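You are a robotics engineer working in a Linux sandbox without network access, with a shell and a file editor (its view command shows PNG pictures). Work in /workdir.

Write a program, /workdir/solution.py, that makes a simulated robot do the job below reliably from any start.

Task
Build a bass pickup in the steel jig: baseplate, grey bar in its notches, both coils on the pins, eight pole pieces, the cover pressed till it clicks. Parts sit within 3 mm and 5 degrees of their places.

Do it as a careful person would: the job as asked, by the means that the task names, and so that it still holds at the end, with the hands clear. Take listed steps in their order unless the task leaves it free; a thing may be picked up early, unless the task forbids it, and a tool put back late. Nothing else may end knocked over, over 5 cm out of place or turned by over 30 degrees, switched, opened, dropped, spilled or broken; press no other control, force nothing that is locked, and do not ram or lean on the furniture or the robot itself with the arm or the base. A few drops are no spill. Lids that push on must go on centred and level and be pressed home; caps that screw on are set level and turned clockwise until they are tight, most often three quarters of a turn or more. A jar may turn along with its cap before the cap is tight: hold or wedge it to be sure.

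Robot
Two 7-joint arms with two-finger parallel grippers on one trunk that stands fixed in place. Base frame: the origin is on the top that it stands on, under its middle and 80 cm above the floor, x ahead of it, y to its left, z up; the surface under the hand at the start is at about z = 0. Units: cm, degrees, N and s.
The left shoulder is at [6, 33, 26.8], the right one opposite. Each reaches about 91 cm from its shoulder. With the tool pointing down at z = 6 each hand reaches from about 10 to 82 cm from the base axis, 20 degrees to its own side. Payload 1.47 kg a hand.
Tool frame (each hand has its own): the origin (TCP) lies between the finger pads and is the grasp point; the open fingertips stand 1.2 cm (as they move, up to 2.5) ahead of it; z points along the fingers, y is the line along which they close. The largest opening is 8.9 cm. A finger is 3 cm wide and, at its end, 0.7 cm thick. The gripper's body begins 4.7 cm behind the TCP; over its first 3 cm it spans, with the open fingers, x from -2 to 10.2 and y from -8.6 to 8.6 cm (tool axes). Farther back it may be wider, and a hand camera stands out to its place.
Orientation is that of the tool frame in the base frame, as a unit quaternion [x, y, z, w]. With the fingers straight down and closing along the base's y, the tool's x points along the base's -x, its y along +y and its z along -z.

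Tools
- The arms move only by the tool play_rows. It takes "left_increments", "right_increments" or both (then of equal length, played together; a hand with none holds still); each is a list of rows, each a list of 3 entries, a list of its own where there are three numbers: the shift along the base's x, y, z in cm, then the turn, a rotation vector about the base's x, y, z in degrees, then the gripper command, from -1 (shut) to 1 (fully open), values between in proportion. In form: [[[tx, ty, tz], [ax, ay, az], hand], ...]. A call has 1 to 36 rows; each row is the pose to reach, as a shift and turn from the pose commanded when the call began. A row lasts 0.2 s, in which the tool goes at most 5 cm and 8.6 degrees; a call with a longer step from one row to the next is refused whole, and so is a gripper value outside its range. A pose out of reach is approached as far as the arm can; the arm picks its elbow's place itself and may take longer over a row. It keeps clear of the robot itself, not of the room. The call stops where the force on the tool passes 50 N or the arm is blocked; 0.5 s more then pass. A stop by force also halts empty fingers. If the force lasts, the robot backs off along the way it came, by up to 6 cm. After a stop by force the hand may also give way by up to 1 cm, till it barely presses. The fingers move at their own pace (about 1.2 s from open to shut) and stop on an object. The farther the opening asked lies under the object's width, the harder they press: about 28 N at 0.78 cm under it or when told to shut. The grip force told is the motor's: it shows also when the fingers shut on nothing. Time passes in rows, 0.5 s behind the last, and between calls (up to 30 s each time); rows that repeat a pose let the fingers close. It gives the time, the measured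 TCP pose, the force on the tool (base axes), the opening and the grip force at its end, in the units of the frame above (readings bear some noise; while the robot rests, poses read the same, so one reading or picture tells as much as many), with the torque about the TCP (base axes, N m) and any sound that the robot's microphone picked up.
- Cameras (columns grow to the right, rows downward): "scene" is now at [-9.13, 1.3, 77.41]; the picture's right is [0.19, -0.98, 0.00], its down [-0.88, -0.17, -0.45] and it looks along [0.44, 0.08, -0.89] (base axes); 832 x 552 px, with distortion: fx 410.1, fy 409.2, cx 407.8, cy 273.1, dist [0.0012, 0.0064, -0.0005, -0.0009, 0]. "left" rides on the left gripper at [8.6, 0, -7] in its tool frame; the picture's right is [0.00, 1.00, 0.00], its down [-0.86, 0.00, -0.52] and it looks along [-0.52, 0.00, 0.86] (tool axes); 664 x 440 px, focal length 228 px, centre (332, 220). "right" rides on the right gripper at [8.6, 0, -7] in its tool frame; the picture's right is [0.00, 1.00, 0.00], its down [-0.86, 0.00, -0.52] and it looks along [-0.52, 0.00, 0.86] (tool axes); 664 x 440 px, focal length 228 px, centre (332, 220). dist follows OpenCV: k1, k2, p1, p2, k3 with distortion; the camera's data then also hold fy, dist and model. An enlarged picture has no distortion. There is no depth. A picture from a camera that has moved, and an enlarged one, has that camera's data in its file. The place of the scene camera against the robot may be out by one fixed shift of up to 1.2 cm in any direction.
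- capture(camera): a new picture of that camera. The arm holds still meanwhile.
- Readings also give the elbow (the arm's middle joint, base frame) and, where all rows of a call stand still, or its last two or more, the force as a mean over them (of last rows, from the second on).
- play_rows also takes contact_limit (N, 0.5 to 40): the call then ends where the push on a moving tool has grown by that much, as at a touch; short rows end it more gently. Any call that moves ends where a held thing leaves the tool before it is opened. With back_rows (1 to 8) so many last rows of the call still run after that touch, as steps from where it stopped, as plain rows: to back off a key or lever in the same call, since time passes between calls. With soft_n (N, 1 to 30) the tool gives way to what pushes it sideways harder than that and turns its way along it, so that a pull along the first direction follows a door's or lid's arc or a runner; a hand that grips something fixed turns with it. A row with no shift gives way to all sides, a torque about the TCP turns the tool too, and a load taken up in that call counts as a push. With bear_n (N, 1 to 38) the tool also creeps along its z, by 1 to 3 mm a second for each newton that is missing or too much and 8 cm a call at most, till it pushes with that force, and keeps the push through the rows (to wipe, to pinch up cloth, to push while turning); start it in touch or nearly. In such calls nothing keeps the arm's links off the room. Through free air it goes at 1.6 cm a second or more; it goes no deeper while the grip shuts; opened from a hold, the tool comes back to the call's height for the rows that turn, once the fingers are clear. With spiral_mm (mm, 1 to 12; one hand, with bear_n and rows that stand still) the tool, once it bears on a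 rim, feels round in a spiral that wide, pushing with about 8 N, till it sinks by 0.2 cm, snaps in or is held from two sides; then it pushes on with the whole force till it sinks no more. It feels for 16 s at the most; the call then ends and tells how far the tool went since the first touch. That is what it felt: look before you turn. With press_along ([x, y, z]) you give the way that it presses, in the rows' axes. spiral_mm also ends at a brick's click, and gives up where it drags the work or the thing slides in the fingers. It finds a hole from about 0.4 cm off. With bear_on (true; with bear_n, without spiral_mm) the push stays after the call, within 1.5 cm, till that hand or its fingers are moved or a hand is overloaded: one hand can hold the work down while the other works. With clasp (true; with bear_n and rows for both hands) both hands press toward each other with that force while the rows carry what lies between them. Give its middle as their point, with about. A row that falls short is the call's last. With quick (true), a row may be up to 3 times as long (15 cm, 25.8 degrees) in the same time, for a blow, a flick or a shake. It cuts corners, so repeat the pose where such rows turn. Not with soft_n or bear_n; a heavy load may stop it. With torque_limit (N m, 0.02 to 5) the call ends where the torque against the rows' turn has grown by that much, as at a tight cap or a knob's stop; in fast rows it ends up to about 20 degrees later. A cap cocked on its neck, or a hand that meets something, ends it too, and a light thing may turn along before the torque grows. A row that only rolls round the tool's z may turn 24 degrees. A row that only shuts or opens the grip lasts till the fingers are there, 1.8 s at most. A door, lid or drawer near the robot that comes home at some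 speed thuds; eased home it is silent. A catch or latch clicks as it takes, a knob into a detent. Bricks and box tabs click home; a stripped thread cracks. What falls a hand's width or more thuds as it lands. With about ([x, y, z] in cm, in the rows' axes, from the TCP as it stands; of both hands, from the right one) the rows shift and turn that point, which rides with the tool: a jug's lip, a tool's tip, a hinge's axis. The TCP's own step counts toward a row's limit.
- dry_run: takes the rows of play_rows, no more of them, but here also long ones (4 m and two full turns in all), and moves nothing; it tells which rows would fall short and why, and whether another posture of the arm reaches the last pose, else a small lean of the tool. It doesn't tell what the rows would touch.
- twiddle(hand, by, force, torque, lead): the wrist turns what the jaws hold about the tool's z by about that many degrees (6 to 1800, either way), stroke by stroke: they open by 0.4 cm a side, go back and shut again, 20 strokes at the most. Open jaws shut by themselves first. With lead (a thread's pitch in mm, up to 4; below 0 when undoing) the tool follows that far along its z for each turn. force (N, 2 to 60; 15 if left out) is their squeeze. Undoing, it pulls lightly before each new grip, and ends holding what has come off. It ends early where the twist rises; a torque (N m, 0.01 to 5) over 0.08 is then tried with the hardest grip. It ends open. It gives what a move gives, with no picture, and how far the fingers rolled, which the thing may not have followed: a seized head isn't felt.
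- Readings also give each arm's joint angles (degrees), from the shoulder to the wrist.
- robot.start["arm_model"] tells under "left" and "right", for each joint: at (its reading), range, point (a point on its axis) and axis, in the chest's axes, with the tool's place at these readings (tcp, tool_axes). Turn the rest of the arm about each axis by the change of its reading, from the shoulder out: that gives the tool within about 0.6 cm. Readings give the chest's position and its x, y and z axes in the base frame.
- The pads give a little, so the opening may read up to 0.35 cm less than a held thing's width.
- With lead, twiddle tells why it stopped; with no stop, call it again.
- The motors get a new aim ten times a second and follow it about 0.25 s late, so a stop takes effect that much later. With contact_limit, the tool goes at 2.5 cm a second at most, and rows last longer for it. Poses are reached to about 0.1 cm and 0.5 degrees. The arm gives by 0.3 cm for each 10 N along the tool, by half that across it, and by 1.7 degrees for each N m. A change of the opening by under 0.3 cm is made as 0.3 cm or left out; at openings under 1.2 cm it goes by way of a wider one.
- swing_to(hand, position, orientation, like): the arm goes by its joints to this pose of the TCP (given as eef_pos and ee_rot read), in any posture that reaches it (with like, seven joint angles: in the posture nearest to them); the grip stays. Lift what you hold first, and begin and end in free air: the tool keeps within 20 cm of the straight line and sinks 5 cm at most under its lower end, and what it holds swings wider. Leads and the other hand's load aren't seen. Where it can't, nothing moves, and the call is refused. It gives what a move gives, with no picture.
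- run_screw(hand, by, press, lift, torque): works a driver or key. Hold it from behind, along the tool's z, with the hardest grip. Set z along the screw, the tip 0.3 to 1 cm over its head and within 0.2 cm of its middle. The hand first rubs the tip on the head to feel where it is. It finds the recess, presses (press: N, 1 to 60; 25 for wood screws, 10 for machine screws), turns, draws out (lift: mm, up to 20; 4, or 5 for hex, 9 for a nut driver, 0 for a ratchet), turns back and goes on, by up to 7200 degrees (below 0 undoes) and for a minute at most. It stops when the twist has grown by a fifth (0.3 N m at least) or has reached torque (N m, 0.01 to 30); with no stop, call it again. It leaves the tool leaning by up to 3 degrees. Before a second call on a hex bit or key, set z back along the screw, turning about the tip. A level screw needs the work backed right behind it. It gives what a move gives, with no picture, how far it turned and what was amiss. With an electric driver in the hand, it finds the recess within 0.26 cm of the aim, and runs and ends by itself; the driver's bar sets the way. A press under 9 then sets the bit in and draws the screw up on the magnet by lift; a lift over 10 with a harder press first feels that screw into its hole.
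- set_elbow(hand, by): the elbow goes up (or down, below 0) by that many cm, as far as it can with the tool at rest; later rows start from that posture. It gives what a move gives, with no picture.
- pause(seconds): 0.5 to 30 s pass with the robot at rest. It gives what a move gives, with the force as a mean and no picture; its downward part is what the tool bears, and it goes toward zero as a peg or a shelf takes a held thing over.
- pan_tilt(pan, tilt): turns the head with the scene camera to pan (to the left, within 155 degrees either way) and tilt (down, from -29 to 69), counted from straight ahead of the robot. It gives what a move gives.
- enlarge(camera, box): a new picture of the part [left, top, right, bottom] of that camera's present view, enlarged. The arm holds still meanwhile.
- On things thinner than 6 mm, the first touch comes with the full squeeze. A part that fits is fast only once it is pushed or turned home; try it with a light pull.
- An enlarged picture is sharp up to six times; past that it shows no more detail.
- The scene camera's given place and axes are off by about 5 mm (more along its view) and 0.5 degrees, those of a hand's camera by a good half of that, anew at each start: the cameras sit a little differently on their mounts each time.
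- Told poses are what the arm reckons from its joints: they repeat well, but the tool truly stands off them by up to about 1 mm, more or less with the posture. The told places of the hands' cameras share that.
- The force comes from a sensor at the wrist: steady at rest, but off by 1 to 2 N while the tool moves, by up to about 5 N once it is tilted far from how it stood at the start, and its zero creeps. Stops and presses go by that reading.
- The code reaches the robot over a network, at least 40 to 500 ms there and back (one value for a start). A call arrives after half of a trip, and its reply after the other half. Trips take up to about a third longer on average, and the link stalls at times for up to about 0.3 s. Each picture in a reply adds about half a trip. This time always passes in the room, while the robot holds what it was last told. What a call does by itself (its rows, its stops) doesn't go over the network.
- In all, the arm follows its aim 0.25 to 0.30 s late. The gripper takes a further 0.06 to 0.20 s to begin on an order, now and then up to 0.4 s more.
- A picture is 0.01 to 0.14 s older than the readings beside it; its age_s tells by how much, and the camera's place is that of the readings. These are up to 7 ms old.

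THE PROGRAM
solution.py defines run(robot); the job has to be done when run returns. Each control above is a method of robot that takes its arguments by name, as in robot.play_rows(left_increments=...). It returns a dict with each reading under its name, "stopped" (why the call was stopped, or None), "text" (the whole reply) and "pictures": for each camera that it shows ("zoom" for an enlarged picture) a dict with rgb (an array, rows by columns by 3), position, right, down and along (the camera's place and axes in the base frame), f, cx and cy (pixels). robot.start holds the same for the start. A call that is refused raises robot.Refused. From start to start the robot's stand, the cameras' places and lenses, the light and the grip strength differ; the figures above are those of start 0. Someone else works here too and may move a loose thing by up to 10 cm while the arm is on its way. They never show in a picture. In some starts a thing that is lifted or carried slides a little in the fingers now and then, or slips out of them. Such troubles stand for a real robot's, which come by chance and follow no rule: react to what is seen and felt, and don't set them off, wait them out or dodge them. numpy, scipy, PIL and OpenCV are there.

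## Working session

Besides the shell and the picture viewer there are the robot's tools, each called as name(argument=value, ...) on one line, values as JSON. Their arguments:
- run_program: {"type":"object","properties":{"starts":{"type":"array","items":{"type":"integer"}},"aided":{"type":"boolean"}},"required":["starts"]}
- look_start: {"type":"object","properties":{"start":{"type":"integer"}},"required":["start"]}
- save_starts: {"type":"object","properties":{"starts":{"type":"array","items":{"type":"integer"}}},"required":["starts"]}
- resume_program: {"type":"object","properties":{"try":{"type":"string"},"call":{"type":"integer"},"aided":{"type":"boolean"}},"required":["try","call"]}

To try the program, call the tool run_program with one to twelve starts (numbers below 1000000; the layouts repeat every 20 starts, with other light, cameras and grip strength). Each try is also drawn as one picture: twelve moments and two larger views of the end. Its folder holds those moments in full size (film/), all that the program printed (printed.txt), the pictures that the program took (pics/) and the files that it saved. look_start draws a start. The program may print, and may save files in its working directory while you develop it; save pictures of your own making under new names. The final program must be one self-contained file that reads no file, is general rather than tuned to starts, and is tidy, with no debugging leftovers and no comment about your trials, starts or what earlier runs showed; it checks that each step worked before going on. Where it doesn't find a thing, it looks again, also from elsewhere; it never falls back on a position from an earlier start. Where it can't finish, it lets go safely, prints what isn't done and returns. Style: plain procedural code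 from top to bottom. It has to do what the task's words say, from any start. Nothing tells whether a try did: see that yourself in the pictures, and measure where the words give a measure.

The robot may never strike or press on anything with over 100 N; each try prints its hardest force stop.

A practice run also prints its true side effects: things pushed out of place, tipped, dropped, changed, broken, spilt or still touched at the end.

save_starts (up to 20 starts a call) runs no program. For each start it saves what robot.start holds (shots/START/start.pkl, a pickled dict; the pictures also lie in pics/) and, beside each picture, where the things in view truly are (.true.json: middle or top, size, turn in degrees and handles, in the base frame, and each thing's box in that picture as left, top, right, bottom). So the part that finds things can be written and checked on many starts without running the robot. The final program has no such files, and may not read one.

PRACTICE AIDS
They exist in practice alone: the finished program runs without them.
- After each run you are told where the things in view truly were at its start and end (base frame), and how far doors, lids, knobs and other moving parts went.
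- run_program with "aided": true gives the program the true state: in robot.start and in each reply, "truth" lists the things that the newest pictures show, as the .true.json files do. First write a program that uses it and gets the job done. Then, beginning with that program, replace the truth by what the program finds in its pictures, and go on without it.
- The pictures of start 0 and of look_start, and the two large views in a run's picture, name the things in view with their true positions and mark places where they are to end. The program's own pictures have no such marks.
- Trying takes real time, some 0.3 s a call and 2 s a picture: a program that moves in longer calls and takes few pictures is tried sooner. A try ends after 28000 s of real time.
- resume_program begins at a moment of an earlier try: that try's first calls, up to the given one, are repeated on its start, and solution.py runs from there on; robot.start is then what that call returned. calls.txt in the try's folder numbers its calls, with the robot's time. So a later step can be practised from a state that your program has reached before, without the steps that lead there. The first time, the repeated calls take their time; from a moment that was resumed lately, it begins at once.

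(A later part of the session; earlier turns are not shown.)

```bash
cd /workdir && cat mk.sh && wc -l src/*.py && cat src/a_head.py src/b_shapes.py src/c_vision.py
```

```text
#!/bin/bash
cd /workdir
cat src/a_head.py src/b_shapes.py src/c_vision.py src/d_arm.py src/e_find.py src/f_job.py > final.py
if [ "$1" = final ]; then cp final.py solution.py; else cat final.py src/z_dev.py $1 > solution.py; fi
python -c "import solution" && wc -l final.py
   69 src/a_head.py
  108 src/b_shapes.py
  222 src/c_vision.py
  139 src/d_arm.py
  210 src/e_find.py
  292 src/f_job.py
    2 src/y_cfg.py
   18 src/y_drop.py
   13 src/y_res.py
   81 src/z_dev.py
 1154 total
"""Build a bass pickup in the steel jig, with the left arm and its hand camera.

Lengths are cm and angles degrees. A pose is a 4x4 matrix. A part's own frame has
its origin in the middle of its underside, x along its length and z up.
"""
from itertools import product
from types import SimpleNamespace

import cv2
import numpy as np
from scipy.optimize import least_squares
from scipy.spatial.distance import cdist
from scipy.spatial.transform import Rotation


# ---------------------------------------------------------------- poses

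def pose_of(position=(0, 0, 0), turn=(0, 0, 0)):
    pose = np.eye(4)
    pose[:3, :3] = Rotation.from_rotvec(turn, degrees=True).as_matrix()
    pose[:3, 3] = position
    return pose


def level(position, yaw):
    return pose_of(position, (0, 0, yaw))


def moved(pose, x=0.0, y=0.0, z=0.0):
    return pose_of((x, y, z)) @ pose


def at_height(pose, z):
    return moved(pose, z=z - pose[2, 3])


def place_points(pose, points):
    return np.asarray(points, float) @ pose[:3, :3].T + pose[:3, 3]


def yaw_of(pose):
    return np.degrees(np.arctan2(pose[1, 0], pose[0, 0]))


def flat(pose):
    return level(pose[:3, 3], yaw_of(pose))


def tilt_of(pose):
    return np.degrees(np.arccos(min(1.0, abs(pose[2, 2]))))


def difference(goal, start):
    """The shift and the rotation vector that lead from start to goal."""
    turn = Rotation.from_matrix(goal[:3, :3] @ start[:3, :3].T).as_rotvec(degrees=True)
    return goal[:3, 3] - start[:3, 3], turn


def apart(a, b):
    return np.linalg.norm(a[:2, 3] - b[:2, 3])


def unit(vectors):
    return vectors / np.maximum(np.linalg.norm(vectors, axis=-1, keepdims=True), 1e-9)


inverse = np.linalg.inv


# ---------------------------------------------------------------- what the parts look like
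# An edge is a row of: point, direction, and the normals of the two faces that meet in it.
# A row without a direction is a point where bare steel gleams.

def line(start, end, face, other_face, spacing=0.2):
    start, end = np.array(start, float), np.array(end, float)
    count = max(2, int(np.linalg.norm(end - start) / spacing + 0.57))
    points = start + np.outer((np.arange(count) + 0.5) / count, end - start)
    return np.hstack([points, np.tile([*unit(end - start), *face, *other_face], (count, 1))])


def rim(length, width, radius, z, up=1, at=(0, 0), hole=False, spacing=0.2):
    """The edge round a level face shaped as a rounded rectangle, or round a hole in one."""
    a, b = length / 2 - radius, width / 2 - radius
    flat, rows = (0, 0, up), []
    corners = [(a, b), (-a, b), (-a, -b), (a, -b), (a, b)]
    for k in range(4):
        if radius > 0:
            count = max(3, round(radius * np.pi / 2 / spacing))
            for angle in (k + (np.arange(count) + 0.5) / count) * np.pi / 2:
                c, s = np.cos(angle), np.sin(angle)
                rows.append([corners[k][0] + radius * c, corners[k][1] + radius * s, z, -s, c, 0, *flat, c, s, 0])
        if corners[k] != corners[k + 1]:
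            out = np.round([np.cos((k + 1) * np.pi / 2), np.sin((k + 1) * np.pi / 2), 0])
            rows.extend(line((*corners[k], z) + radius * out, (*corners[k + 1], z) + radius * out, flat, out, spacing))
    rows = np.array(rows)
    rows[:, :2] += at
    rows[:, 9:] *= -1 if hole else 1
    return rows


def circle(diameter, z, **how):
    return rim(diameter, diameter, diameter / 2, z, **how)


def block(size, at=(0, 0, 0)):
    """A solid box standing on `at`, as its pose and half size."""
    return pose_of(np.add(at, (0, 0, size[2] / 2))), np.array(size) / 2


def shape(name, size, edges, solids=(), rounds=(), outline=None):
    """`solids` are boxes that hide edges; `rounds` are cylinders (frame, radius, foot, top), whose sides
    show as edges; `outline` is what the part is searched by, if not by its edges."""
    return dict(name=name, size=np.array(size), edges=np.vstack(edges), solids=list(solids), rounds=list(rounds),
                outline=np.vstack(edges) if outline is None else outline)


def placed(pose, edges):
    return np.hstack([place_points(pose, edges[:, :3]), (edges[:, 3:].reshape(-1, 3, 3) @ pose[:3, :3].T).reshape(-1, 9)])


def plate_shape():
    edges, solids = [rim(10.22, 5.58, 0, 0.4), rim(10.22, 5.58, 0, 0, up=-1)], [block((10.1, 5.5, 0.37))]
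    outline = np.array([(3.72, -2.455), (4.81, -2.455), (4.81, 2.455), (3.72, 2.455),
                        (3.72, 0.667), (4.27, 0.667), (4.27, -0.667), (3.72, -0.667), (3.72, -2.455)])
    for end in (-1, 1):
        for a, b in zip(end * outline, end * outline[1:]):
            out = (*(unit(b - a)[::-1] * (1, -1)), 0)
            edges += [line((*a, 0.97), (*b, 0.97), (0, 0, 1), out), line((*a, 0.4), (*b, 0.4), out, out)]
        solids.append(block((0.5, 1.5, 0.95), (end * 4.54, 0, 0)))
        for side in (-1, 1):
            pin = (end * 4.26, side * ROW)
            edges += [circle(0.2, 1.81, at=pin), circle(0.37, 1.71, at=pin)]
            solids += [block((1.05, 1.75, 0.95), (end * 4.265, side * 1.56, 0)), block((0.24, 0.24, 1.78), (*pin, 0))]
    return shape("baseplate", (10.2, 5.6, 1.8), edges, solids)


def pole_shape(lowest):
    """A pole piece as seen from `lowest` up."""
    edges = [circle(0.79, 2.2, spacing=0.08), circle(0.94, 2.1, spacing=0.08)]
    edges += [circle(0.94, 0.1, up=-1, spacing=0.08)] if lowest < 0.2 else []
    return shape("pole piece", (0.95, 0.95, 2.2), edges, [block((0.64, 0.64, 2.15))], [(np.eye(4), 0.47, lowest, 2.05)])


def joined(things):
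    """One shape for several parts, each given with its place."""
    edges = [placed(place, part["edges"]) for part, place in things]
    return shape("stack", things[0][0]["size"], edges, [box for thing in things for box in solids_of(*thing)])


def solids_of(part, pose):
    return [(pose @ place, half) for place, half in part["solids"]]


ROW, HOLES = 1.25, (-2.85, -0.95, 0.95, 2.85)
JIG = shape("jig", (14, 8.4, 2.2),
            [rim(13.94, 8.35, 0, 2.19), rim(10.37, 5.8, 0.05, 2.17, hole=True), rim(10.3, 5.7, 0, 1.87, up=0, hole=True)],
            [block((13.8, 8.2, 1.8)), *(block((13.8, 1.15, 2.14), (0, y, 0)) for y in (-3.52, 3.52)),
             *(block((1.65, 8.2, 2.14), (x, 0, 0)) for x in (-6.07, 6.07))])
PLATE = plate_shape()
BAR = shape("bar", (8.4, 1.24, 0.57), [rim(8.41, 1.24, 0, 0.57), rim(8.41, 1.24, 0, 0, up=-1)], [block((8.3, 1.1, 0.54))])
COIL = shape("coil", (9.6, 2.4, 1.27),
             [rim(9.66, 2.42, 1.21, 1.27), rim(9.66, 2.42, 1.21, 0.04, up=-1),
              *(circle(1.015, 1.27, at=(x, 0), hole=True) for x in HOLES),
              *(circle(0.41, 1.27, at=(x, 0), hole=True) for x in (-4.26, 4.26))],
             [block((8.0, 2.36, 1.23)), block((9.2, 1.4, 1.23))])
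COVER = shape("cover", (10.2, 5.6, 2.2),
              [rim(10.24, 5.57, 0.41, 2.18), rim(10.24, 5.57, 0.41, 0, up=-1),
               *(circle(1.1, 2.18, at=(x, y), hole=True) for x in HOLES for y in (-ROW, ROW))],
              [block((9.9, 5.3, 2.14))])
POLE, WHOLE_POLE = pole_shape(0.9), pole_shape(0.15)
STOOD_UP = pose_of((1.1, 0, 0.475), (0, -90, 0))    # a pole piece's own frame in that of a fallen one
POLE_ENDS = np.vstack([placed(STOOD_UP, circle(0.93, z, up=0, spacing=0.05)) for z in (0.08, 2.12)])
GLEAM = np.array([(x, 0, 0.9, 0, 0, 0, 0, 0, 1, 0, 0, 1) for x in np.linspace(-0.95, 0.95, 45)])
FALLEN_POLE = shape("fallen pole piece", (2.2, 0.95, 0.95), [POLE_ENDS[POLE_ENDS[:, 2] > 0.6]], solids_of(POLE, STOOD_UP),
                    [(STOOD_UP, 0.47, 0.15, 2.05)], np.vstack([rim(2.2, 0.95, 0.2, 0.7, spacing=0.08), GLEAM]))


# ---------------------------------------------------------------- pictures

def make_view(picture, mount=np.eye(4), screens=()):
    """A picture with its camera's pose, its colour gradients and the boxes that block its sight."""
    camera = pose_of(picture["position"])
    axes = np.array([picture[k] for k in ("right", "down", "along")], float).T
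    camera[:3, :3] = Rotation.from_matrix(axes).as_matrix()
    rgb = np.asarray(picture["rgb"], np.float32)
    smooth = cv2.GaussianBlur(20 * np.sqrt(rgb + 8), (0, 0), 0.9)
    slope = [cv2.Scharr(smooth, -1, *d, scale=1 / 32) for d in ((1, 0), (0, 1))]
    grain = np.percentile(np.linalg.norm(slope[0][::3, ::3], axis=-1), 30)
    return dict(rgb=rgb, slope=slope, faint=1.5 + 3 * grain, told=camera, camera=camera @ mount, f=picture["f"],
                centre=np.array([picture["cx"], picture["cy"]]) - 0.5, screens=list(screens))


def project(view, points):
    local = place_points(inverse(view["camera"]), points)
    return view["centre"] + view["f"] * local[..., :2] / np.maximum(local[..., 2:], 1e-3)


def sample(image, pixels):
    pixels = np.clip(pixels, -1e4, 1e4).astype(np.float32)
    if pixels.ndim == 2:
        return sample(image, pixels[None])[0]
    return cv2.remap(image, pixels, None, cv2.INTER_LINEAR)


def in_sight(view, points, screens=()):
    """Which points lie in the picture with no box between them and the camera."""
    pixels, eye = project(view, points), view["camera"][:3, 3]
    seen = np.all((pixels > 3) & (pixels < np.array(view["rgb"].shape[1::-1]) - 4), axis=-1)
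    for pose, half in [*view["screens"], *screens]:
        back = inverse(pose)
        start = place_points(back, points)
        ray = place_points(back, eye) - start
        ray[np.abs(ray) < 1e-9] = 1e-9
        low, high = (-half - start) / ray, (half - start) / ray
        enter, leave = np.minimum(low, high).max(-1), np.maximum(low, high).min(-1)
        seen &= ~(leave - np.maximum(enter, 0) > 0.004) | (enter > 1)
    return seen


def visible_edges(part, pose, view, screens=()):
    """The edge points of a part that a view shows, in the part's frame, and their directions."""
    eye = place_points(inverse(pose), view["camera"][:3, 3])
    rows = [part["edges"]]
    for frame, radius, foot, top in part["rounds"]:
        toward = place_points(inverse(frame), eye)
        spread = np.arccos(min(1.0, radius / np.linalg.norm(toward[:2])))
        for angle in np.arctan2(toward[1], toward[0]) + np.array([-spread, spread]):
            side = (radius * np.cos(angle), radius * np.sin(angle))
            rows.append(placed(frame, line((*side, foot), (*side, top), unit(toward), (0, 0, 0), 0.1)))
    rows = np.vstack(rows)
    sight = unit(eye - rows[:, :3])
    rows = rows[np.maximum((sight * rows[:, 6:9]).sum(1), (sight * rows[:, 9:]).sum(1)) > 0.03]
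    rows = rows[in_sight(view, place_points(pose, rows[:, :3]), [*solids_of(part, pose), *screens])]
    return rows[:, :3], rows[:, 3:6]


def edge_peaks(part, pose, view, reach, screens=()):
    """Look across each expected edge, `reach` cm either way, for steps in colour."""
    points, directions = visible_edges(part, pose, view, screens)
    if len(points) < 6:
        return None
    pixels = project(view, place_points(pose, points))
    along = unit(project(view, place_points(pose, points + 0.01 * directions)) - pixels)
    normals = along[:, ::-1] * (1, -1)
    scale = view["f"] / np.linalg.norm(pose[:3, 3] - view["camera"][:3, 3])
    steps = np.arange(-np.ceil(reach * scale) - 3, np.ceil(reach * scale) + 4)
    spots = pixels[:, None] + steps[:, None] * normals[:, None]
    right, down = (sum(sample(image, spots + k * along[:, None]) for k in (-1.5, 0, 1.5)) / 3 for image in view["slope"])
    across, beside = (np.linalg.norm(right * v[:, 0, None, None] + down * v[:, 1, None, None], axis=-1)
                      for v in (normals, along))
    before, here, after = across[:, :-2], across[:, 1:-1], across[:, 2:]
    peak = (here > before) & (here >= after)
    clear = np.maximum(here - 1.5 * beside[:, 1:-1], 0)
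    offsets = steps[1:-1] + 0.5 * (before - after) / np.where(peak, before - 2 * here + after, -1e9)
    return dict(points=points, directions=directions, normals=normals, view=view, scale=scale,
                weights=peak * clear / (clear + view["faint"]), marks=(pixels * normals).sum(1)[:, None] + offsets)


def edge_positions(peaks, pose):
    return (project(peaks["view"], place_points(pose, peaks["points"])) * peaks["normals"]).sum(1)


def edge_matches(peaks, pose, blur):
    """For each edge point: how many pixels off its best step lies, and how much that counts."""
    gaps = peaks["marks"] - edge_positions(peaks, pose)[:, None]
    weights = peaks["weights"] * np.exp(-0.5 * (gaps / max(blur * peaks["scale"], 1.0)) ** 2)
    best = np.arange(len(gaps)), weights.argmax(1)
    return gaps[best], weights[best]


def fit(part, guess, views, slack, reach=0.15, screens=()):
    """Pull a pose onto the edges in the views. `slack` is how far it may be off along and about
    its own axes. Returns the pose and the share of the expected edges that is there."""
    def posed(change):
        return guess @ pose_of(change[:3], change[3:])

    change = np.zeros(6)
    for share in (1, 0.5, 0.2):
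        found = [edge_peaks(part, posed(change), view, reach * share * 1.5, screens) for view in views]
        found = [peaks for peaks in found if peaks]
        if not found:
            return guess, 0.0
        for blur in reach * share * np.array([0.7, 0.6, 0.5, 0.4, 0.3]):
            matrix, vector = np.diag(1 / np.square(slack)), -change / np.square(slack)
            for peaks in found:
                gaps, weights = edge_matches(peaks, posed(change), blur)
                now = edge_positions(peaks, posed(change))
                slopes = np.array([edge_positions(peaks, posed(change + d)) - now for d in 1e-3 * np.eye(6)]) / 1e-3
                weights = weights / (1 + (blur * peaks["scale"]) ** 2) / 4
                matrix += (slopes * weights) @ slopes.T
                vector += slopes @ (weights * gaps)
            change += np.linalg.solve(matrix, vector)
    support = np.concatenate([edge_matches(peaks, posed(change), 0.025)[1] for peaks in found])
    return posed(change), np.minimum(support / 0.5, 1).mean()


def weakest_side(part, pose, views):
    """The share of the expected edges that is there on whichever of a part's four sides shows least."""
    sides = {}
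    for peaks in filter(None, (edge_peaks(part, pose, view, 0.1) for view in views)):
        for point, direction, weight in zip(peaks["points"], peaks["directions"], edge_matches(peaks, pose, 0.04)[1]):
            axis = int(abs(direction[0]) > abs(direction[1]))
            sides.setdefault((axis, point[axis] > 0), []).append(min(weight / 0.5, 1))
    return min(np.mean(side) for side in sides.values()) if len(sides) == 4 else 0.0


def edge_maps(view, ground, grain):
    """How clearly a view shows an edge at each point of the level grids in `ground`, for twelve
    directions, and last how much bluer than its surroundings the point is, as bare steel is."""
    shrink = max(0.5, 0.4 * grain * view["f"] / np.linalg.norm(view["camera"][:3, 3] - ground.mean((0, 1, 2))))
    image = cv2.GaussianBlur(20 * np.sqrt(view["rgb"] + 8), (0, 0), shrink)
    maps = np.zeros((13, *ground.shape[:3]), np.uint8)
    for layer, points in enumerate(ground):
        drawn = sample(image, project(view, points))
        right, ahead = (cv2.Scharr(drawn, -1, *d, scale=1 / 32) for d in ((1, 0), (0, 1)))
        xx, xy, yy = (np.einsum("ijk,ijk->ij", *pair) for pair in ((right, right), (right, ahead), (ahead, ahead)))
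        strength, direction = np.sqrt(xx + yy), 0.5 * np.arctan2(2 * xy, xx - yy)
        strength = 60 * strength / (strength + np.float32(3 * view["faint"]))
        seen = in_sight(view, points[::4, ::4]).astype(np.uint8)
        seen = cv2.resize(seen, strength.shape, interpolation=cv2.INTER_NEAREST) > 0
        for kind in range(12):
            answer = strength * np.square(np.square(np.square(np.cos(direction - np.float32(kind * np.pi / 12)))))
            maps[kind, layer] = np.where(seen, cv2.GaussianBlur(cv2.dilate(answer, np.ones((2, 2))), (3, 3), 0), 9)
        narrow, wide = (cv2.GaussianBlur(drawn[..., 2], (0, 0), blur / grain) for blur in (0.2, 0.8))
        maps[12, layer] = seen * np.clip(1.2 * (narrow - wide), 0, 60)
    return maps


def search(part, views, centre, radius, turns, rise=0.0, count=4):
    """The poses where a part's outline matches the views best: within `radius` of `centre`,
    up to `rise` above it, and turned as one of `turns`."""
    eye = np.mean([view["camera"][:3, 3] for view in views], axis=0)
    grain = np.clip(np.linalg.norm(eye - centre) / views[0]["f"], min(0.08, part["size"][0] / 25), 0.2)
    grain = max(grain, radius / 120, 0.15 * (len(turns) > 200))
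    spacing = grain * np.array([1, 1, 2])
    outlines = []
    for turn in turns:
        edges = placed(turn, part["outline"])
        sight = unit(eye - centre - edges[:, :3])
        edges = edges[(np.maximum((sight * edges[:, 6:9]).sum(1), (sight * edges[:, 9:]).sum(1)) > 0) & (np.abs(edges[:, 5]) < 0.7)]
        outlines.append(edges[np.linspace(0, len(edges) - 1, min(len(edges), 90)).astype(int)])
    points = np.vstack(outlines)[:, :3]
    low, high = points.min(0), points.max(0)
    low = high - np.ceil((high - low) / spacing) * spacing
    size = (np.array([2 * radius, 2 * radius, rise]) / spacing).astype(int) + 1
    first = np.subtract(centre, (radius, radius, 0))
    extent = size + np.round((high - low) / spacing).astype(int)
    extent[:2] = extent[:2].max()
    ground = first + low + spacing * np.stack(np.indices(extent[::-1])[::-1], axis=-1)
    maps = sum(edge_maps(view, ground, grain) for view in views)
    best, which = np.zeros(size[::-1], np.float32), np.zeros(size[::-1], int)
    for n, edges in enumerate(outlines):
        kinds = np.round(np.degrees(np.arctan2(edges[:, 4], edges[:, 3])) / 15 + 6).astype(int) % 12
        kinds[~edges[:, 3:6].any(1)] = 12
        total = np.zeros(size[::-1], np.uint16)
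        for (i, j, k), kind in zip(np.round((edges[:, :3] - low) / spacing).astype(int), kinds):
            total += maps[kind, k:k + size[2], j:j + size[1], i:i + size[0]]
        score = total / np.float32(len(edges))
        which[score > best] = n
        best = np.maximum(best, score)
    poses, near = [], int(min(radius / 3, 0.7) / grain) + 1
    for _ in range(count):
        k, j, i = np.unravel_index(best.argmax(), best.shape)
        poses.append(moved(turns[which[k, j, i]], *(first + spacing * (i - 0.5, j - 0.5, k))))
        best[max(0, k - near):k + near + 1, max(0, j - near):j + near + 1, max(0, i - near):i + near + 1] = 0
    return poses


def turned(yaws, tilts=((0, 0),)):
    """Poses at the origin for all these yaws and tilts (about the part's length and width)."""
    return [level((0, 0, 0), yaw) @ pose_of(turn=(*tilt, 0)) for yaw in yaws for tilt in tilts]


def calibrate(part, views, poses, height):
    """The camera's true seat on its mount and the part's pose, from the part's apparent pose in views
    from several sides and the height at which it is known to stand. The arm may be a little off in each."""
    def unpack(values):
        return pose_of(values[:3], values[3:6]), flat(poses[0]) @ pose_of(values[6:9], values[9:12])

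    def errors(values):
        mount, pose = unpack(values)
        terms = [values[:3] / 0.25, values[3:6] / 0.3, values[9:11] / 0.1, values[12:] / 0.03, [(pose[2, 3] - height) / 0.002]]
        for view, shift, (peaks, marks, weights) in zip(views, values[12:].reshape(-1, 3), matched):
            view["camera"] = moved(view["told"], *shift) @ mount
            terms.append(weights * (edge_positions(peaks, pose) - marks))
        return np.concatenate(terms)

    values = np.zeros(12 + 3 * len(views))
    for blur in (0.03, 0.05, 0.025):
        matched = []
        for view, pose in zip(views, poses if not values.any() else [unpack(values)[1]] * len(views)):
            peaks = edge_peaks(part, pose, view, 0.1)
            gaps, weights = edge_matches(peaks, pose, blur)
            matched.append((peaks, edge_positions(peaks, pose) + gaps, np.sqrt(weights) / 6))
        values = least_squares(errors, values, x_scale="jac").x
        errors(values)
    return unpack(values)
```

```bash
cd /workdir && cat src/d_arm.py src/e_find.py
```

```text
# ---------------------------------------------------------------- the arm

class Slipped(Exception):
    """The held part has left the fingers."""


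class Stuck(Exception):
    """The job can't go on."""


DOWN = pose_of(turn=(0, 180, 0))
SHOULDER = pose_of((6, 33, 26.8))
NEAREST, FARTHEST = 20.5, 68
WIDE_OPEN = 8.9
# The arm's usual posture, and a folded one for places closer than NEAREST to the shoulder.
POSTURES = {False: dict(like=[30, -10, -10, 140, 0, 50, -70], yaw=90),
            True: dict(like=[87, -26, -72, 135, 150, -56, -56], yaw=-90)}


def fingertip(width):
    """How far the fingertips stand ahead of the TCP at this opening."""
    return np.sqrt(5.75 ** 2 - (width / 2 - 0.8) ** 2) - 3.23


def finger_boxes(tool, width):
    tip = fingertip(width)
    boxes = [block((5, 18, 8), (0.4, 0, -12.6))]
    for side in (-1, 1):
        boxes += [block((3.2, 0.85, 5), (0, side * (width / 2 + 0.41), tip - 4.95)),
                  block((3.2, 2.6, 6), (0, side * (width / 2 + 1.4), tip - 7.4))]
    return [(tool @ pose, half) for pose, half in boxes]


def hand_pose(reading, hand):
    turn = Rotation.from_quat(reading[hand + "_ee_rot"]).as_rotvec(degrees=True)
    return pose_of(reading[hand + "_eef_pos"], turn)


def command(cell, control, **arguments):
    """Call the robot, keep its readings, and notice a part that has slipped out."""
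    reply = getattr(cell.robot, control)(**arguments)
    if "left_eef_pos" in reply:
        cell.tool, cell.width = hand_pose(reply, "left"), reply["left_gripper_width"]
    cell.clicked |= any("heard" in line and ("snap" in line or "click" in line) for line in reply["text"].splitlines())
    if cell.held and ("left the tool" in (reply.get("stopped") or "") or cell.width < cell.gripped - 0.5):
        cell.held = None
        raise Slipped
    return reply


def path_through(start, goals, step):
    path = []
    for goal in goals:
        shift, turn = difference(goal, start)
        count = int(max(np.linalg.norm(shift) / step, np.linalg.norm(turn) / 8)) + 1
        for share in np.arange(1, count + 1) / count:
            path.append(pose_of(start[:3, 3] + share * shift, share * turn))
            path[-1][:3, :3] = path[-1][:3, :3] @ start[:3, :3]
        start = goal
    return path


def rows_of(path, start, opening):
    return [[*(v.tolist() for v in difference(pose, start)), 2 * opening / WIDE_OPEN - 1] for pose in path]


def move(cell, *goals, step=4.5, **feel):
    """Take the hand through the goals in straight lines. Returns False if it was stopped."""
    start, path = cell.tool, path_through(cell.tool, goals, step)
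    for first in range(0, len(path), 36):
        stretch = path[first:first + 36]
        if command(cell, "play_rows", left_increments=rows_of(stretch, start, cell.opening), **feel)["stopped"]:
            return False
        start = stretch[-1]
    return True


def set_fingers(cell, opening):
    cell.opening = max(0.0, opening)
    command(cell, "play_rows", left_increments=rows_of([cell.tool] * 3, cell.tool, cell.opening))


def let_go(cell):
    """Open the fingers a little and rise clear of the work."""
    cell.held = None
    set_fingers(cell, min(WIDE_OPEN, max(cell.width, cell.opening) + 0.9))
    move(cell, at_height(cell.tool, max(cell.tool[2, 3] + 1, cell.bench + 10)))


def swing(cell, place, folded):
    posture = POSTURES[folded]
    turn = Rotation.from_matrix((level(place, posture["yaw"]) @ DOWN)[:3, :3])
    command(cell, "swing_to", hand="left", position=[float(v) for v in place],
            orientation=turn.as_quat().tolist(), like=posture["like"])
    cell.folded = folded


def change_posture(cell):
    """Fold or unfold the arm, at a place that both postures reach."""
    place = level((34, 28, 19), POSTURES[cell.folded]["yaw"]) @ DOWN
    move(cell, at_height(cell.tool, place[2, 3]), place)
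    swing(cell, place[:3, 3], not cell.folded)


def facing(pose, folded=False):
    """The same pose of a part, turned end for end if that suits the wrist better."""
    suits = (yaw_of(pose) - POSTURES[folded]["yaw"] + 45) % 360 < 180
    return pose if suits else pose @ level((0, 0, 0), 180)


def travel(cell, goal, opening, folded=False):
    """Take the empty hand to a goal above the work, changing the arm's posture if need be."""
    cell.opening = opening
    if folded != cell.folded:
        change_posture(cell)
    height = max(cell.tool[2, 3], goal[2, 3])
    if not move(cell, at_height(cell.tool, height), at_height(goal, height), goal):
        raise Stuck("the arm was stopped on its way")


def zoom_box(view, points):
    """The smallest part of a picture, of the same shape, that holds these points."""
    pixels, size = project(view, points), np.array(view["rgb"].shape[1::-1])
    half = size / 2 * np.clip((np.ptp(pixels, axis=0) / size).max(), 1 / 6, 1)
    middle = np.clip((pixels.min(0) + pixels.max(0)) / 2, half, size - half)
    return [int(v) for v in (*(middle - half), *(middle + half))]


def corners_of(pose, size):
    return place_points(pose, np.array(list(product((-0.5, 0.5), (-0.5, 0.5), (0, 1)))) * size)


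def photograph(cell, pose, size):
    """A view from the hand camera, enlarged round a box of this size that stands at `pose`."""
    box = zoom_box({**cell.lens, "camera": cell.tool @ cell.seat}, corners_of(pose, size))
    picture = command(cell, "enlarge", camera="left", box=box)["pictures"]["zoom"]
    return make_view(picture, cell.mount, finger_boxes(cell.tool, cell.width))


# ---------------------------------------------------------------- finding things

LEVEL_SLACK = (0.3, 0.3, 0.5, 0.2, 0.2, 3)
RESTING_SLACK = (0.3, 0.3, 0.01, 0.05, 0.05, 3)
# How far a dropped part may lean on something, about its length and about its width.
LEANS = {"baseplate": (24, 30), "bar": (0, 30), "coil": (24, 30), "cover": (24, 30),
         "pole piece": (24, 24), "fallen pole piece": (0, 36)}


def best_fit(part, guesses, views, slack, reach, screens=()):
    return max((fit(part, guess, views, slack, reach, screens) for guess in guesses), key=lambda found: found[1])


def colour_at(views, pose, points, average=np.median):
    return average([sample(view["rgb"], project(view, place_points(pose, points))) for view in views], axis=(0, 1))


def overlook(cell, centre, radius):
    """Views of what lies within `radius` of `centre`, from three places above it."""
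    views, height = [], max(centre[2, 3], cell.bench) + 8 + 0.9 * radius
    for shift in ((-2, 0), (2, -5), (6, 0)):
        outward = centre[:2, 3] + shift - SHOULDER[:2, 3]
        place = SHOULDER[:2, 3] + unit(outward) * np.clip(np.linalg.norm(outward), NEAREST + 2, FARTHEST - 8)
        travel(cell, level((*place, height), 90) @ DOWN, WIDE_OPEN)
        views.append(photograph(cell, level(centre[:3, 3], 0), (2 * radius, 2 * radius, 2.2)))
    return views


def spot_jig(cell):
    """Roughly where the jig stands, as seen from the head."""
    for pan in (0, 25, -25):
        centre = np.array((30 * np.cos(np.radians(pan)), 30 * np.sin(np.radians(pan)) + 4, 1.5))
        command(cell, "pan_tilt", pan=pan, tilt=63)
        whole = make_view(command(cell, "capture", camera="scene")["pictures"]["scene"])
        box = zoom_box(whole, corners_of(pose_of(centre), (30, 50, 3)))
        views = [make_view(command(cell, "enlarge", camera="scene", box=box)["pictures"]["zoom"])]
        pose, support = best_fit(JIG, search(JIG, views, centre, 18, turned(range(0, 180, 3))), views, LEVEL_SLACK, 0.4)
        if support > 0.6:
            return facing(flat(pose))
    raise Stuck("the jig is not in sight")


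def measure_jig(cell, rough):
    """See the jig from all sides and feel its height; that also calibrates the hand camera."""
    views, poses = [], []
    for height, turn, side in ((17, 0, 0), (9.5, -90, 0), (10, 0, -7), (10, 0, 7), (9.5, 90, 0), (9.5, 180, 0), (13, 90, 0)):
        radius = 1.5 if views else 4
        travel(cell, rough @ level((0, side, height), turn) @ DOWN, WIDE_OPEN)
        view = photograph(cell, moved(rough, z=1), JIG["size"] + (radius, radius, -1))
        guesses = search(JIG, [view], rough[:3, 3], radius, turned(yaw_of(rough) + np.array([-2, 0, 2])))
        pose, support = best_fit(JIG, guesses, [view], (0.3, 0.3, 0.4, 0.7, 0.7, 1), 0.3)
        if support > 0.6:
            views.append(view)
            poses.append(pose)
            rough = level(np.mean([pose[:3, 3] for pose in poses], axis=0), yaw_of(pose))
    if len(views) < 5:
        raise Stuck("the jig can't be measured")
    on_rim = moved(rough, z=2.2 + fingertip(6.6)) @ DOWN
    travel(cell, moved(on_rim, z=1.5), 6.6)
    if move(cell, moved(on_rim, z=-1.5), step=0.1, contact_limit=2.5):
        raise Stuck("the jig can't be felt where it is seen")
    cell.bench = cell.tool[2, 3] - fingertip(cell.width) - 2.21
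    move(cell, at_height(cell.tool, cell.bench + 10))
    cell.mount, pose = calibrate(JIG, views, poses, cell.bench)
    cell.jig = flat(pose)
    cell.plate = moved(cell.jig, z=1.86)
    cell.grey = colour_at(views, pose, [(x, y, 2.2) for x in (-6, 6) for y in (-3, 0, 3)])


def follow_jig(cell):
    """Find the jig again after it has been moved."""
    views = overlook(cell, cell.jig, 14)
    guesses = search(JIG, views, cell.jig[:3, 3], 12, turned(yaw_of(cell.jig) + np.arange(-30, 31, 3)))
    jig, support = best_fit(JIG, guesses, views, RESTING_SLACK, 0.3)
    if support < 0.55:
        raise Stuck("the jig is gone")
    cell.jig, cell.plate = flat(jig), flat(jig) @ inverse(cell.jig) @ cell.plate


def built_things(cell):
    return [(JIG, cell.jig), *((step.part, cell.plate @ step.place) for step in cell.done)]


def built_solids(cell):
    return [box for thing in built_things(cell) for box in solids_of(*thing)]


def middle_of(part, pose):
    return solids_of(part, pose)[0][0][:3, 3]


def is_taken(cell, part, pose):
    """Whether a part at this pose would be one that is known already, or lie inside one or in the arm's foot."""
    middle, things = middle_of(part, pose), [*cell.loose, *cell.others, *built_things(cell)]
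    return apart(pose, SHOULDER) < 10 or any(other is part and np.linalg.norm(middle - middle_of(other, place)) < 0.8
               for other, place in [*things, *cell.mistaken]) or \
        any(np.all(np.abs(place_points(inverse(box), middle)) < half + (0.2, 0.2, 0.05))
            for thing in things for box, half in solids_of(*thing))


def is_genuine(cell, part, pose, views):
    """Tell a part from its look-alikes: the cover from a finished pickup by its empty holes, and steel by its colour."""
    def patch(xs, ys, z):
        return colour_at(views, pose, list(product(xs, ys, [z])), np.mean if part is FALLEN_POLE else np.median) / cell.grey

    if part is COVER and apart(pose, cell.jig) > 4:
        return patch(HOLES, (-ROW, ROW), 2.2).sum() < 1.3 * patch(HOLES, (-2.3, 0, 2.3), 2.2).sum()
    if part is FALLEN_POLE:
        along, across = np.linspace(-0.8, 0.8, 5), np.linspace(-0.25, 0.25, 7)
        red, _, blue = patch(along, across, 0.85)
        around = [patch(along, [side * 0.95], 0.5)[2] for side in (-1, 1)] + [patch([end * 1.5], across, 0.85)[2] for end in (-1, 1)]
        return red < 1.3 * blue and min(patch([x], across, 0.85)[2] for x in (-0.7, 0, 0.7)) > 1.15 * max(around)
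    length, width, height = part["size"]
    red, _, blue = patch((-length / 4, 0, length / 4), (-width / 5, 0, width / 5), height)
    if part is POLE:
        return blue > 0.65 if tilt_of(pose) > 10 else blue > 0.9 and red < 1.2 * blue    # leaning, it mirrors the room
    return part is not BAR or red < 1.11 * blue


def leans_of(part):
    roll, pitch = LEANS[part["name"]]
    return list(product(range(-roll, roll + 1, 12), range(-pitch, pitch + 1, 6)))


def leaning_slack(part):
    return (0.3, 0.3, 0.4, *(0.1 + np.array(LEANS[part["name"]]) / 5), 3)


def shows(part, pose, support, views, clearly):
    """Whether at least the share `clearly` of a part's edges is there, and some on each of its sides."""
    return support > clearly and weakest_side(part, pose, views) > clearly - 0.33


def sightings(cell, part, views, centre, radius, rise, clearly, leaning=False):
    """Poses where the views suggest a part that isn't known yet, the best first."""
    yaws = [90] if part is POLE else range(0, 180, 10 if part is FALLEN_POLE else 5 if leaning else 4)
    turns = turned(yaws, leans_of(part)) if leaning else turned(yaws)
    guesses = search(part, views, centre, radius, turns, rise, 40 if part is POLE or part is FALLEN_POLE else 10)
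    guesses = [guess for guess in guesses if not is_taken(cell, part, guess)]
    if part is FALLEN_POLE:    # from afar, its edges are too faint to be measured
        return guesses
    found = [fit(part, guess, views, leaning_slack(part) if leaning else LEVEL_SLACK, 0.25, built_solids(cell)) for guess in guesses]
    return [pose for pose, support in sorted(found, key=lambda one: -one[1]) if shows(part, pose, support, views, clearly)]


def settled(cell, pose):
    """A pose with the little tilt and height taken out that a part lying flat on the bench can't have."""
    pose = flat(pose) if tilt_of(pose) < 1.5 else pose
    return at_height(flat(pose), cell.bench) if abs(pose[2, 3] - cell.bench) < 0.25 and tilt_of(pose) < 8 else pose


def take_stock(cell):
    """Find the parts on both sides of the jig. Where the flat ones lie, there will be room later."""
    for end in (-19, 19):
        centre = cell.jig @ pose_of((end, 0, 0))
        views = overlook(cell, centre, 14)
        for part in (COVER, PLATE, COIL, BAR, POLE):
            for pose in sightings(cell, part, views, centre[:3, 3], 14, 0.3 if part is POLE else 0.9, 0.65):
                if is_taken(cell, part, pose):
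                    continue
                if not is_genuine(cell, part, pose, views):
                    cell.others += [(part, pose)] if part is COVER else []
                elif part is not POLE or abs(pose[2, 3] - cell.bench) < 0.33:
                    cell.loose.append((part, settled(cell, pose)))
    cell.spots = [at_height(flat(pose), cell.bench) for part, pose in cell.loose if part is PLATE or part is COIL]


def confirm(cell, part, guess):
    """Look at a sighting from close by. Returns the part's pose, or None if it is no such part."""
    views = overlook(cell, guess, part["size"][0] / 2 + 1.5)
    turns = turned(yaw_of(guess) + np.array([-10, 0, 10] if part is FALLEN_POLE else [0]), leans_of(part))
    guesses = search(part, views, guess[:3, 3] - (0, 0, 1.5), 1.5, turns, 3)
    pose, support = best_fit(part, [guess, *guesses], views, leaning_slack(part), 0.2, built_solids(cell))
    if shows(part, pose, support, views, 0.55 if part is FALLEN_POLE else 0.62) and \
            is_genuine(cell, part, pose, views) and not is_taken(cell, part, pose):
        return settled(cell, pose)
    cell.mistaken.append((part, guess))
    return None


def search_area(cell, kinds, area, just_dropped):
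    """Look for a part that isn't on the list in one area, at any height, and list it. Returns whether there is one."""
    area = at_height(area, cell.bench)
    views = overlook(cell, area, 11)
    for (leaning, radius), part in product(((False, 11), (True, 7))[:1 + just_dropped], kinds):
        for guess in sightings(cell, part, views, area[:3, 3] - (0, 0, 1.7), radius, 7, 0.5, leaning):
            if not is_taken(cell, part, guess) and is_genuine(cell, part, guess, views):
                pose = confirm(cell, part, guess)
                if pose is not None:
                    cell.loose.append((part, pose))
                    return True
    return False


def choose_part(cell, kind, needed, lost_at):
    """Take a loose part of a kind off the list: a missing one if it can be found, else the nearest to the jig."""
    kinds = [FALLEN_POLE, POLE] if kind is POLE else [kind]
    listed = [k for k, (part, _) in enumerate(cell.loose) if any(part is one for one in kinds)]
    if not listed or (len(listed) < needed and lost_at is not None):
        near = cell.jig if lost_at is None else lost_at
        for xs, ys in (((0, 18, -14), (0, -20, 20, -38, 38)), ((-7, 8), (-10, 10, -28, 28))):
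            areas = sorted((moved(cell.jig, x, y) for x in xs for y in ys), key=lambda area: apart(area, near))
            if any(search_area(cell, kinds, area, apart(area, near) < 12) for area in [near, *areas]):
                return cell.loose.pop()
            cell.mistaken = []
    if not listed:
        raise Stuck(f"no {kind['name']} can be found")
    return cell.loose.pop(min(listed, key=lambda k: apart(cell.loose[k][1], cell.jig)))
```

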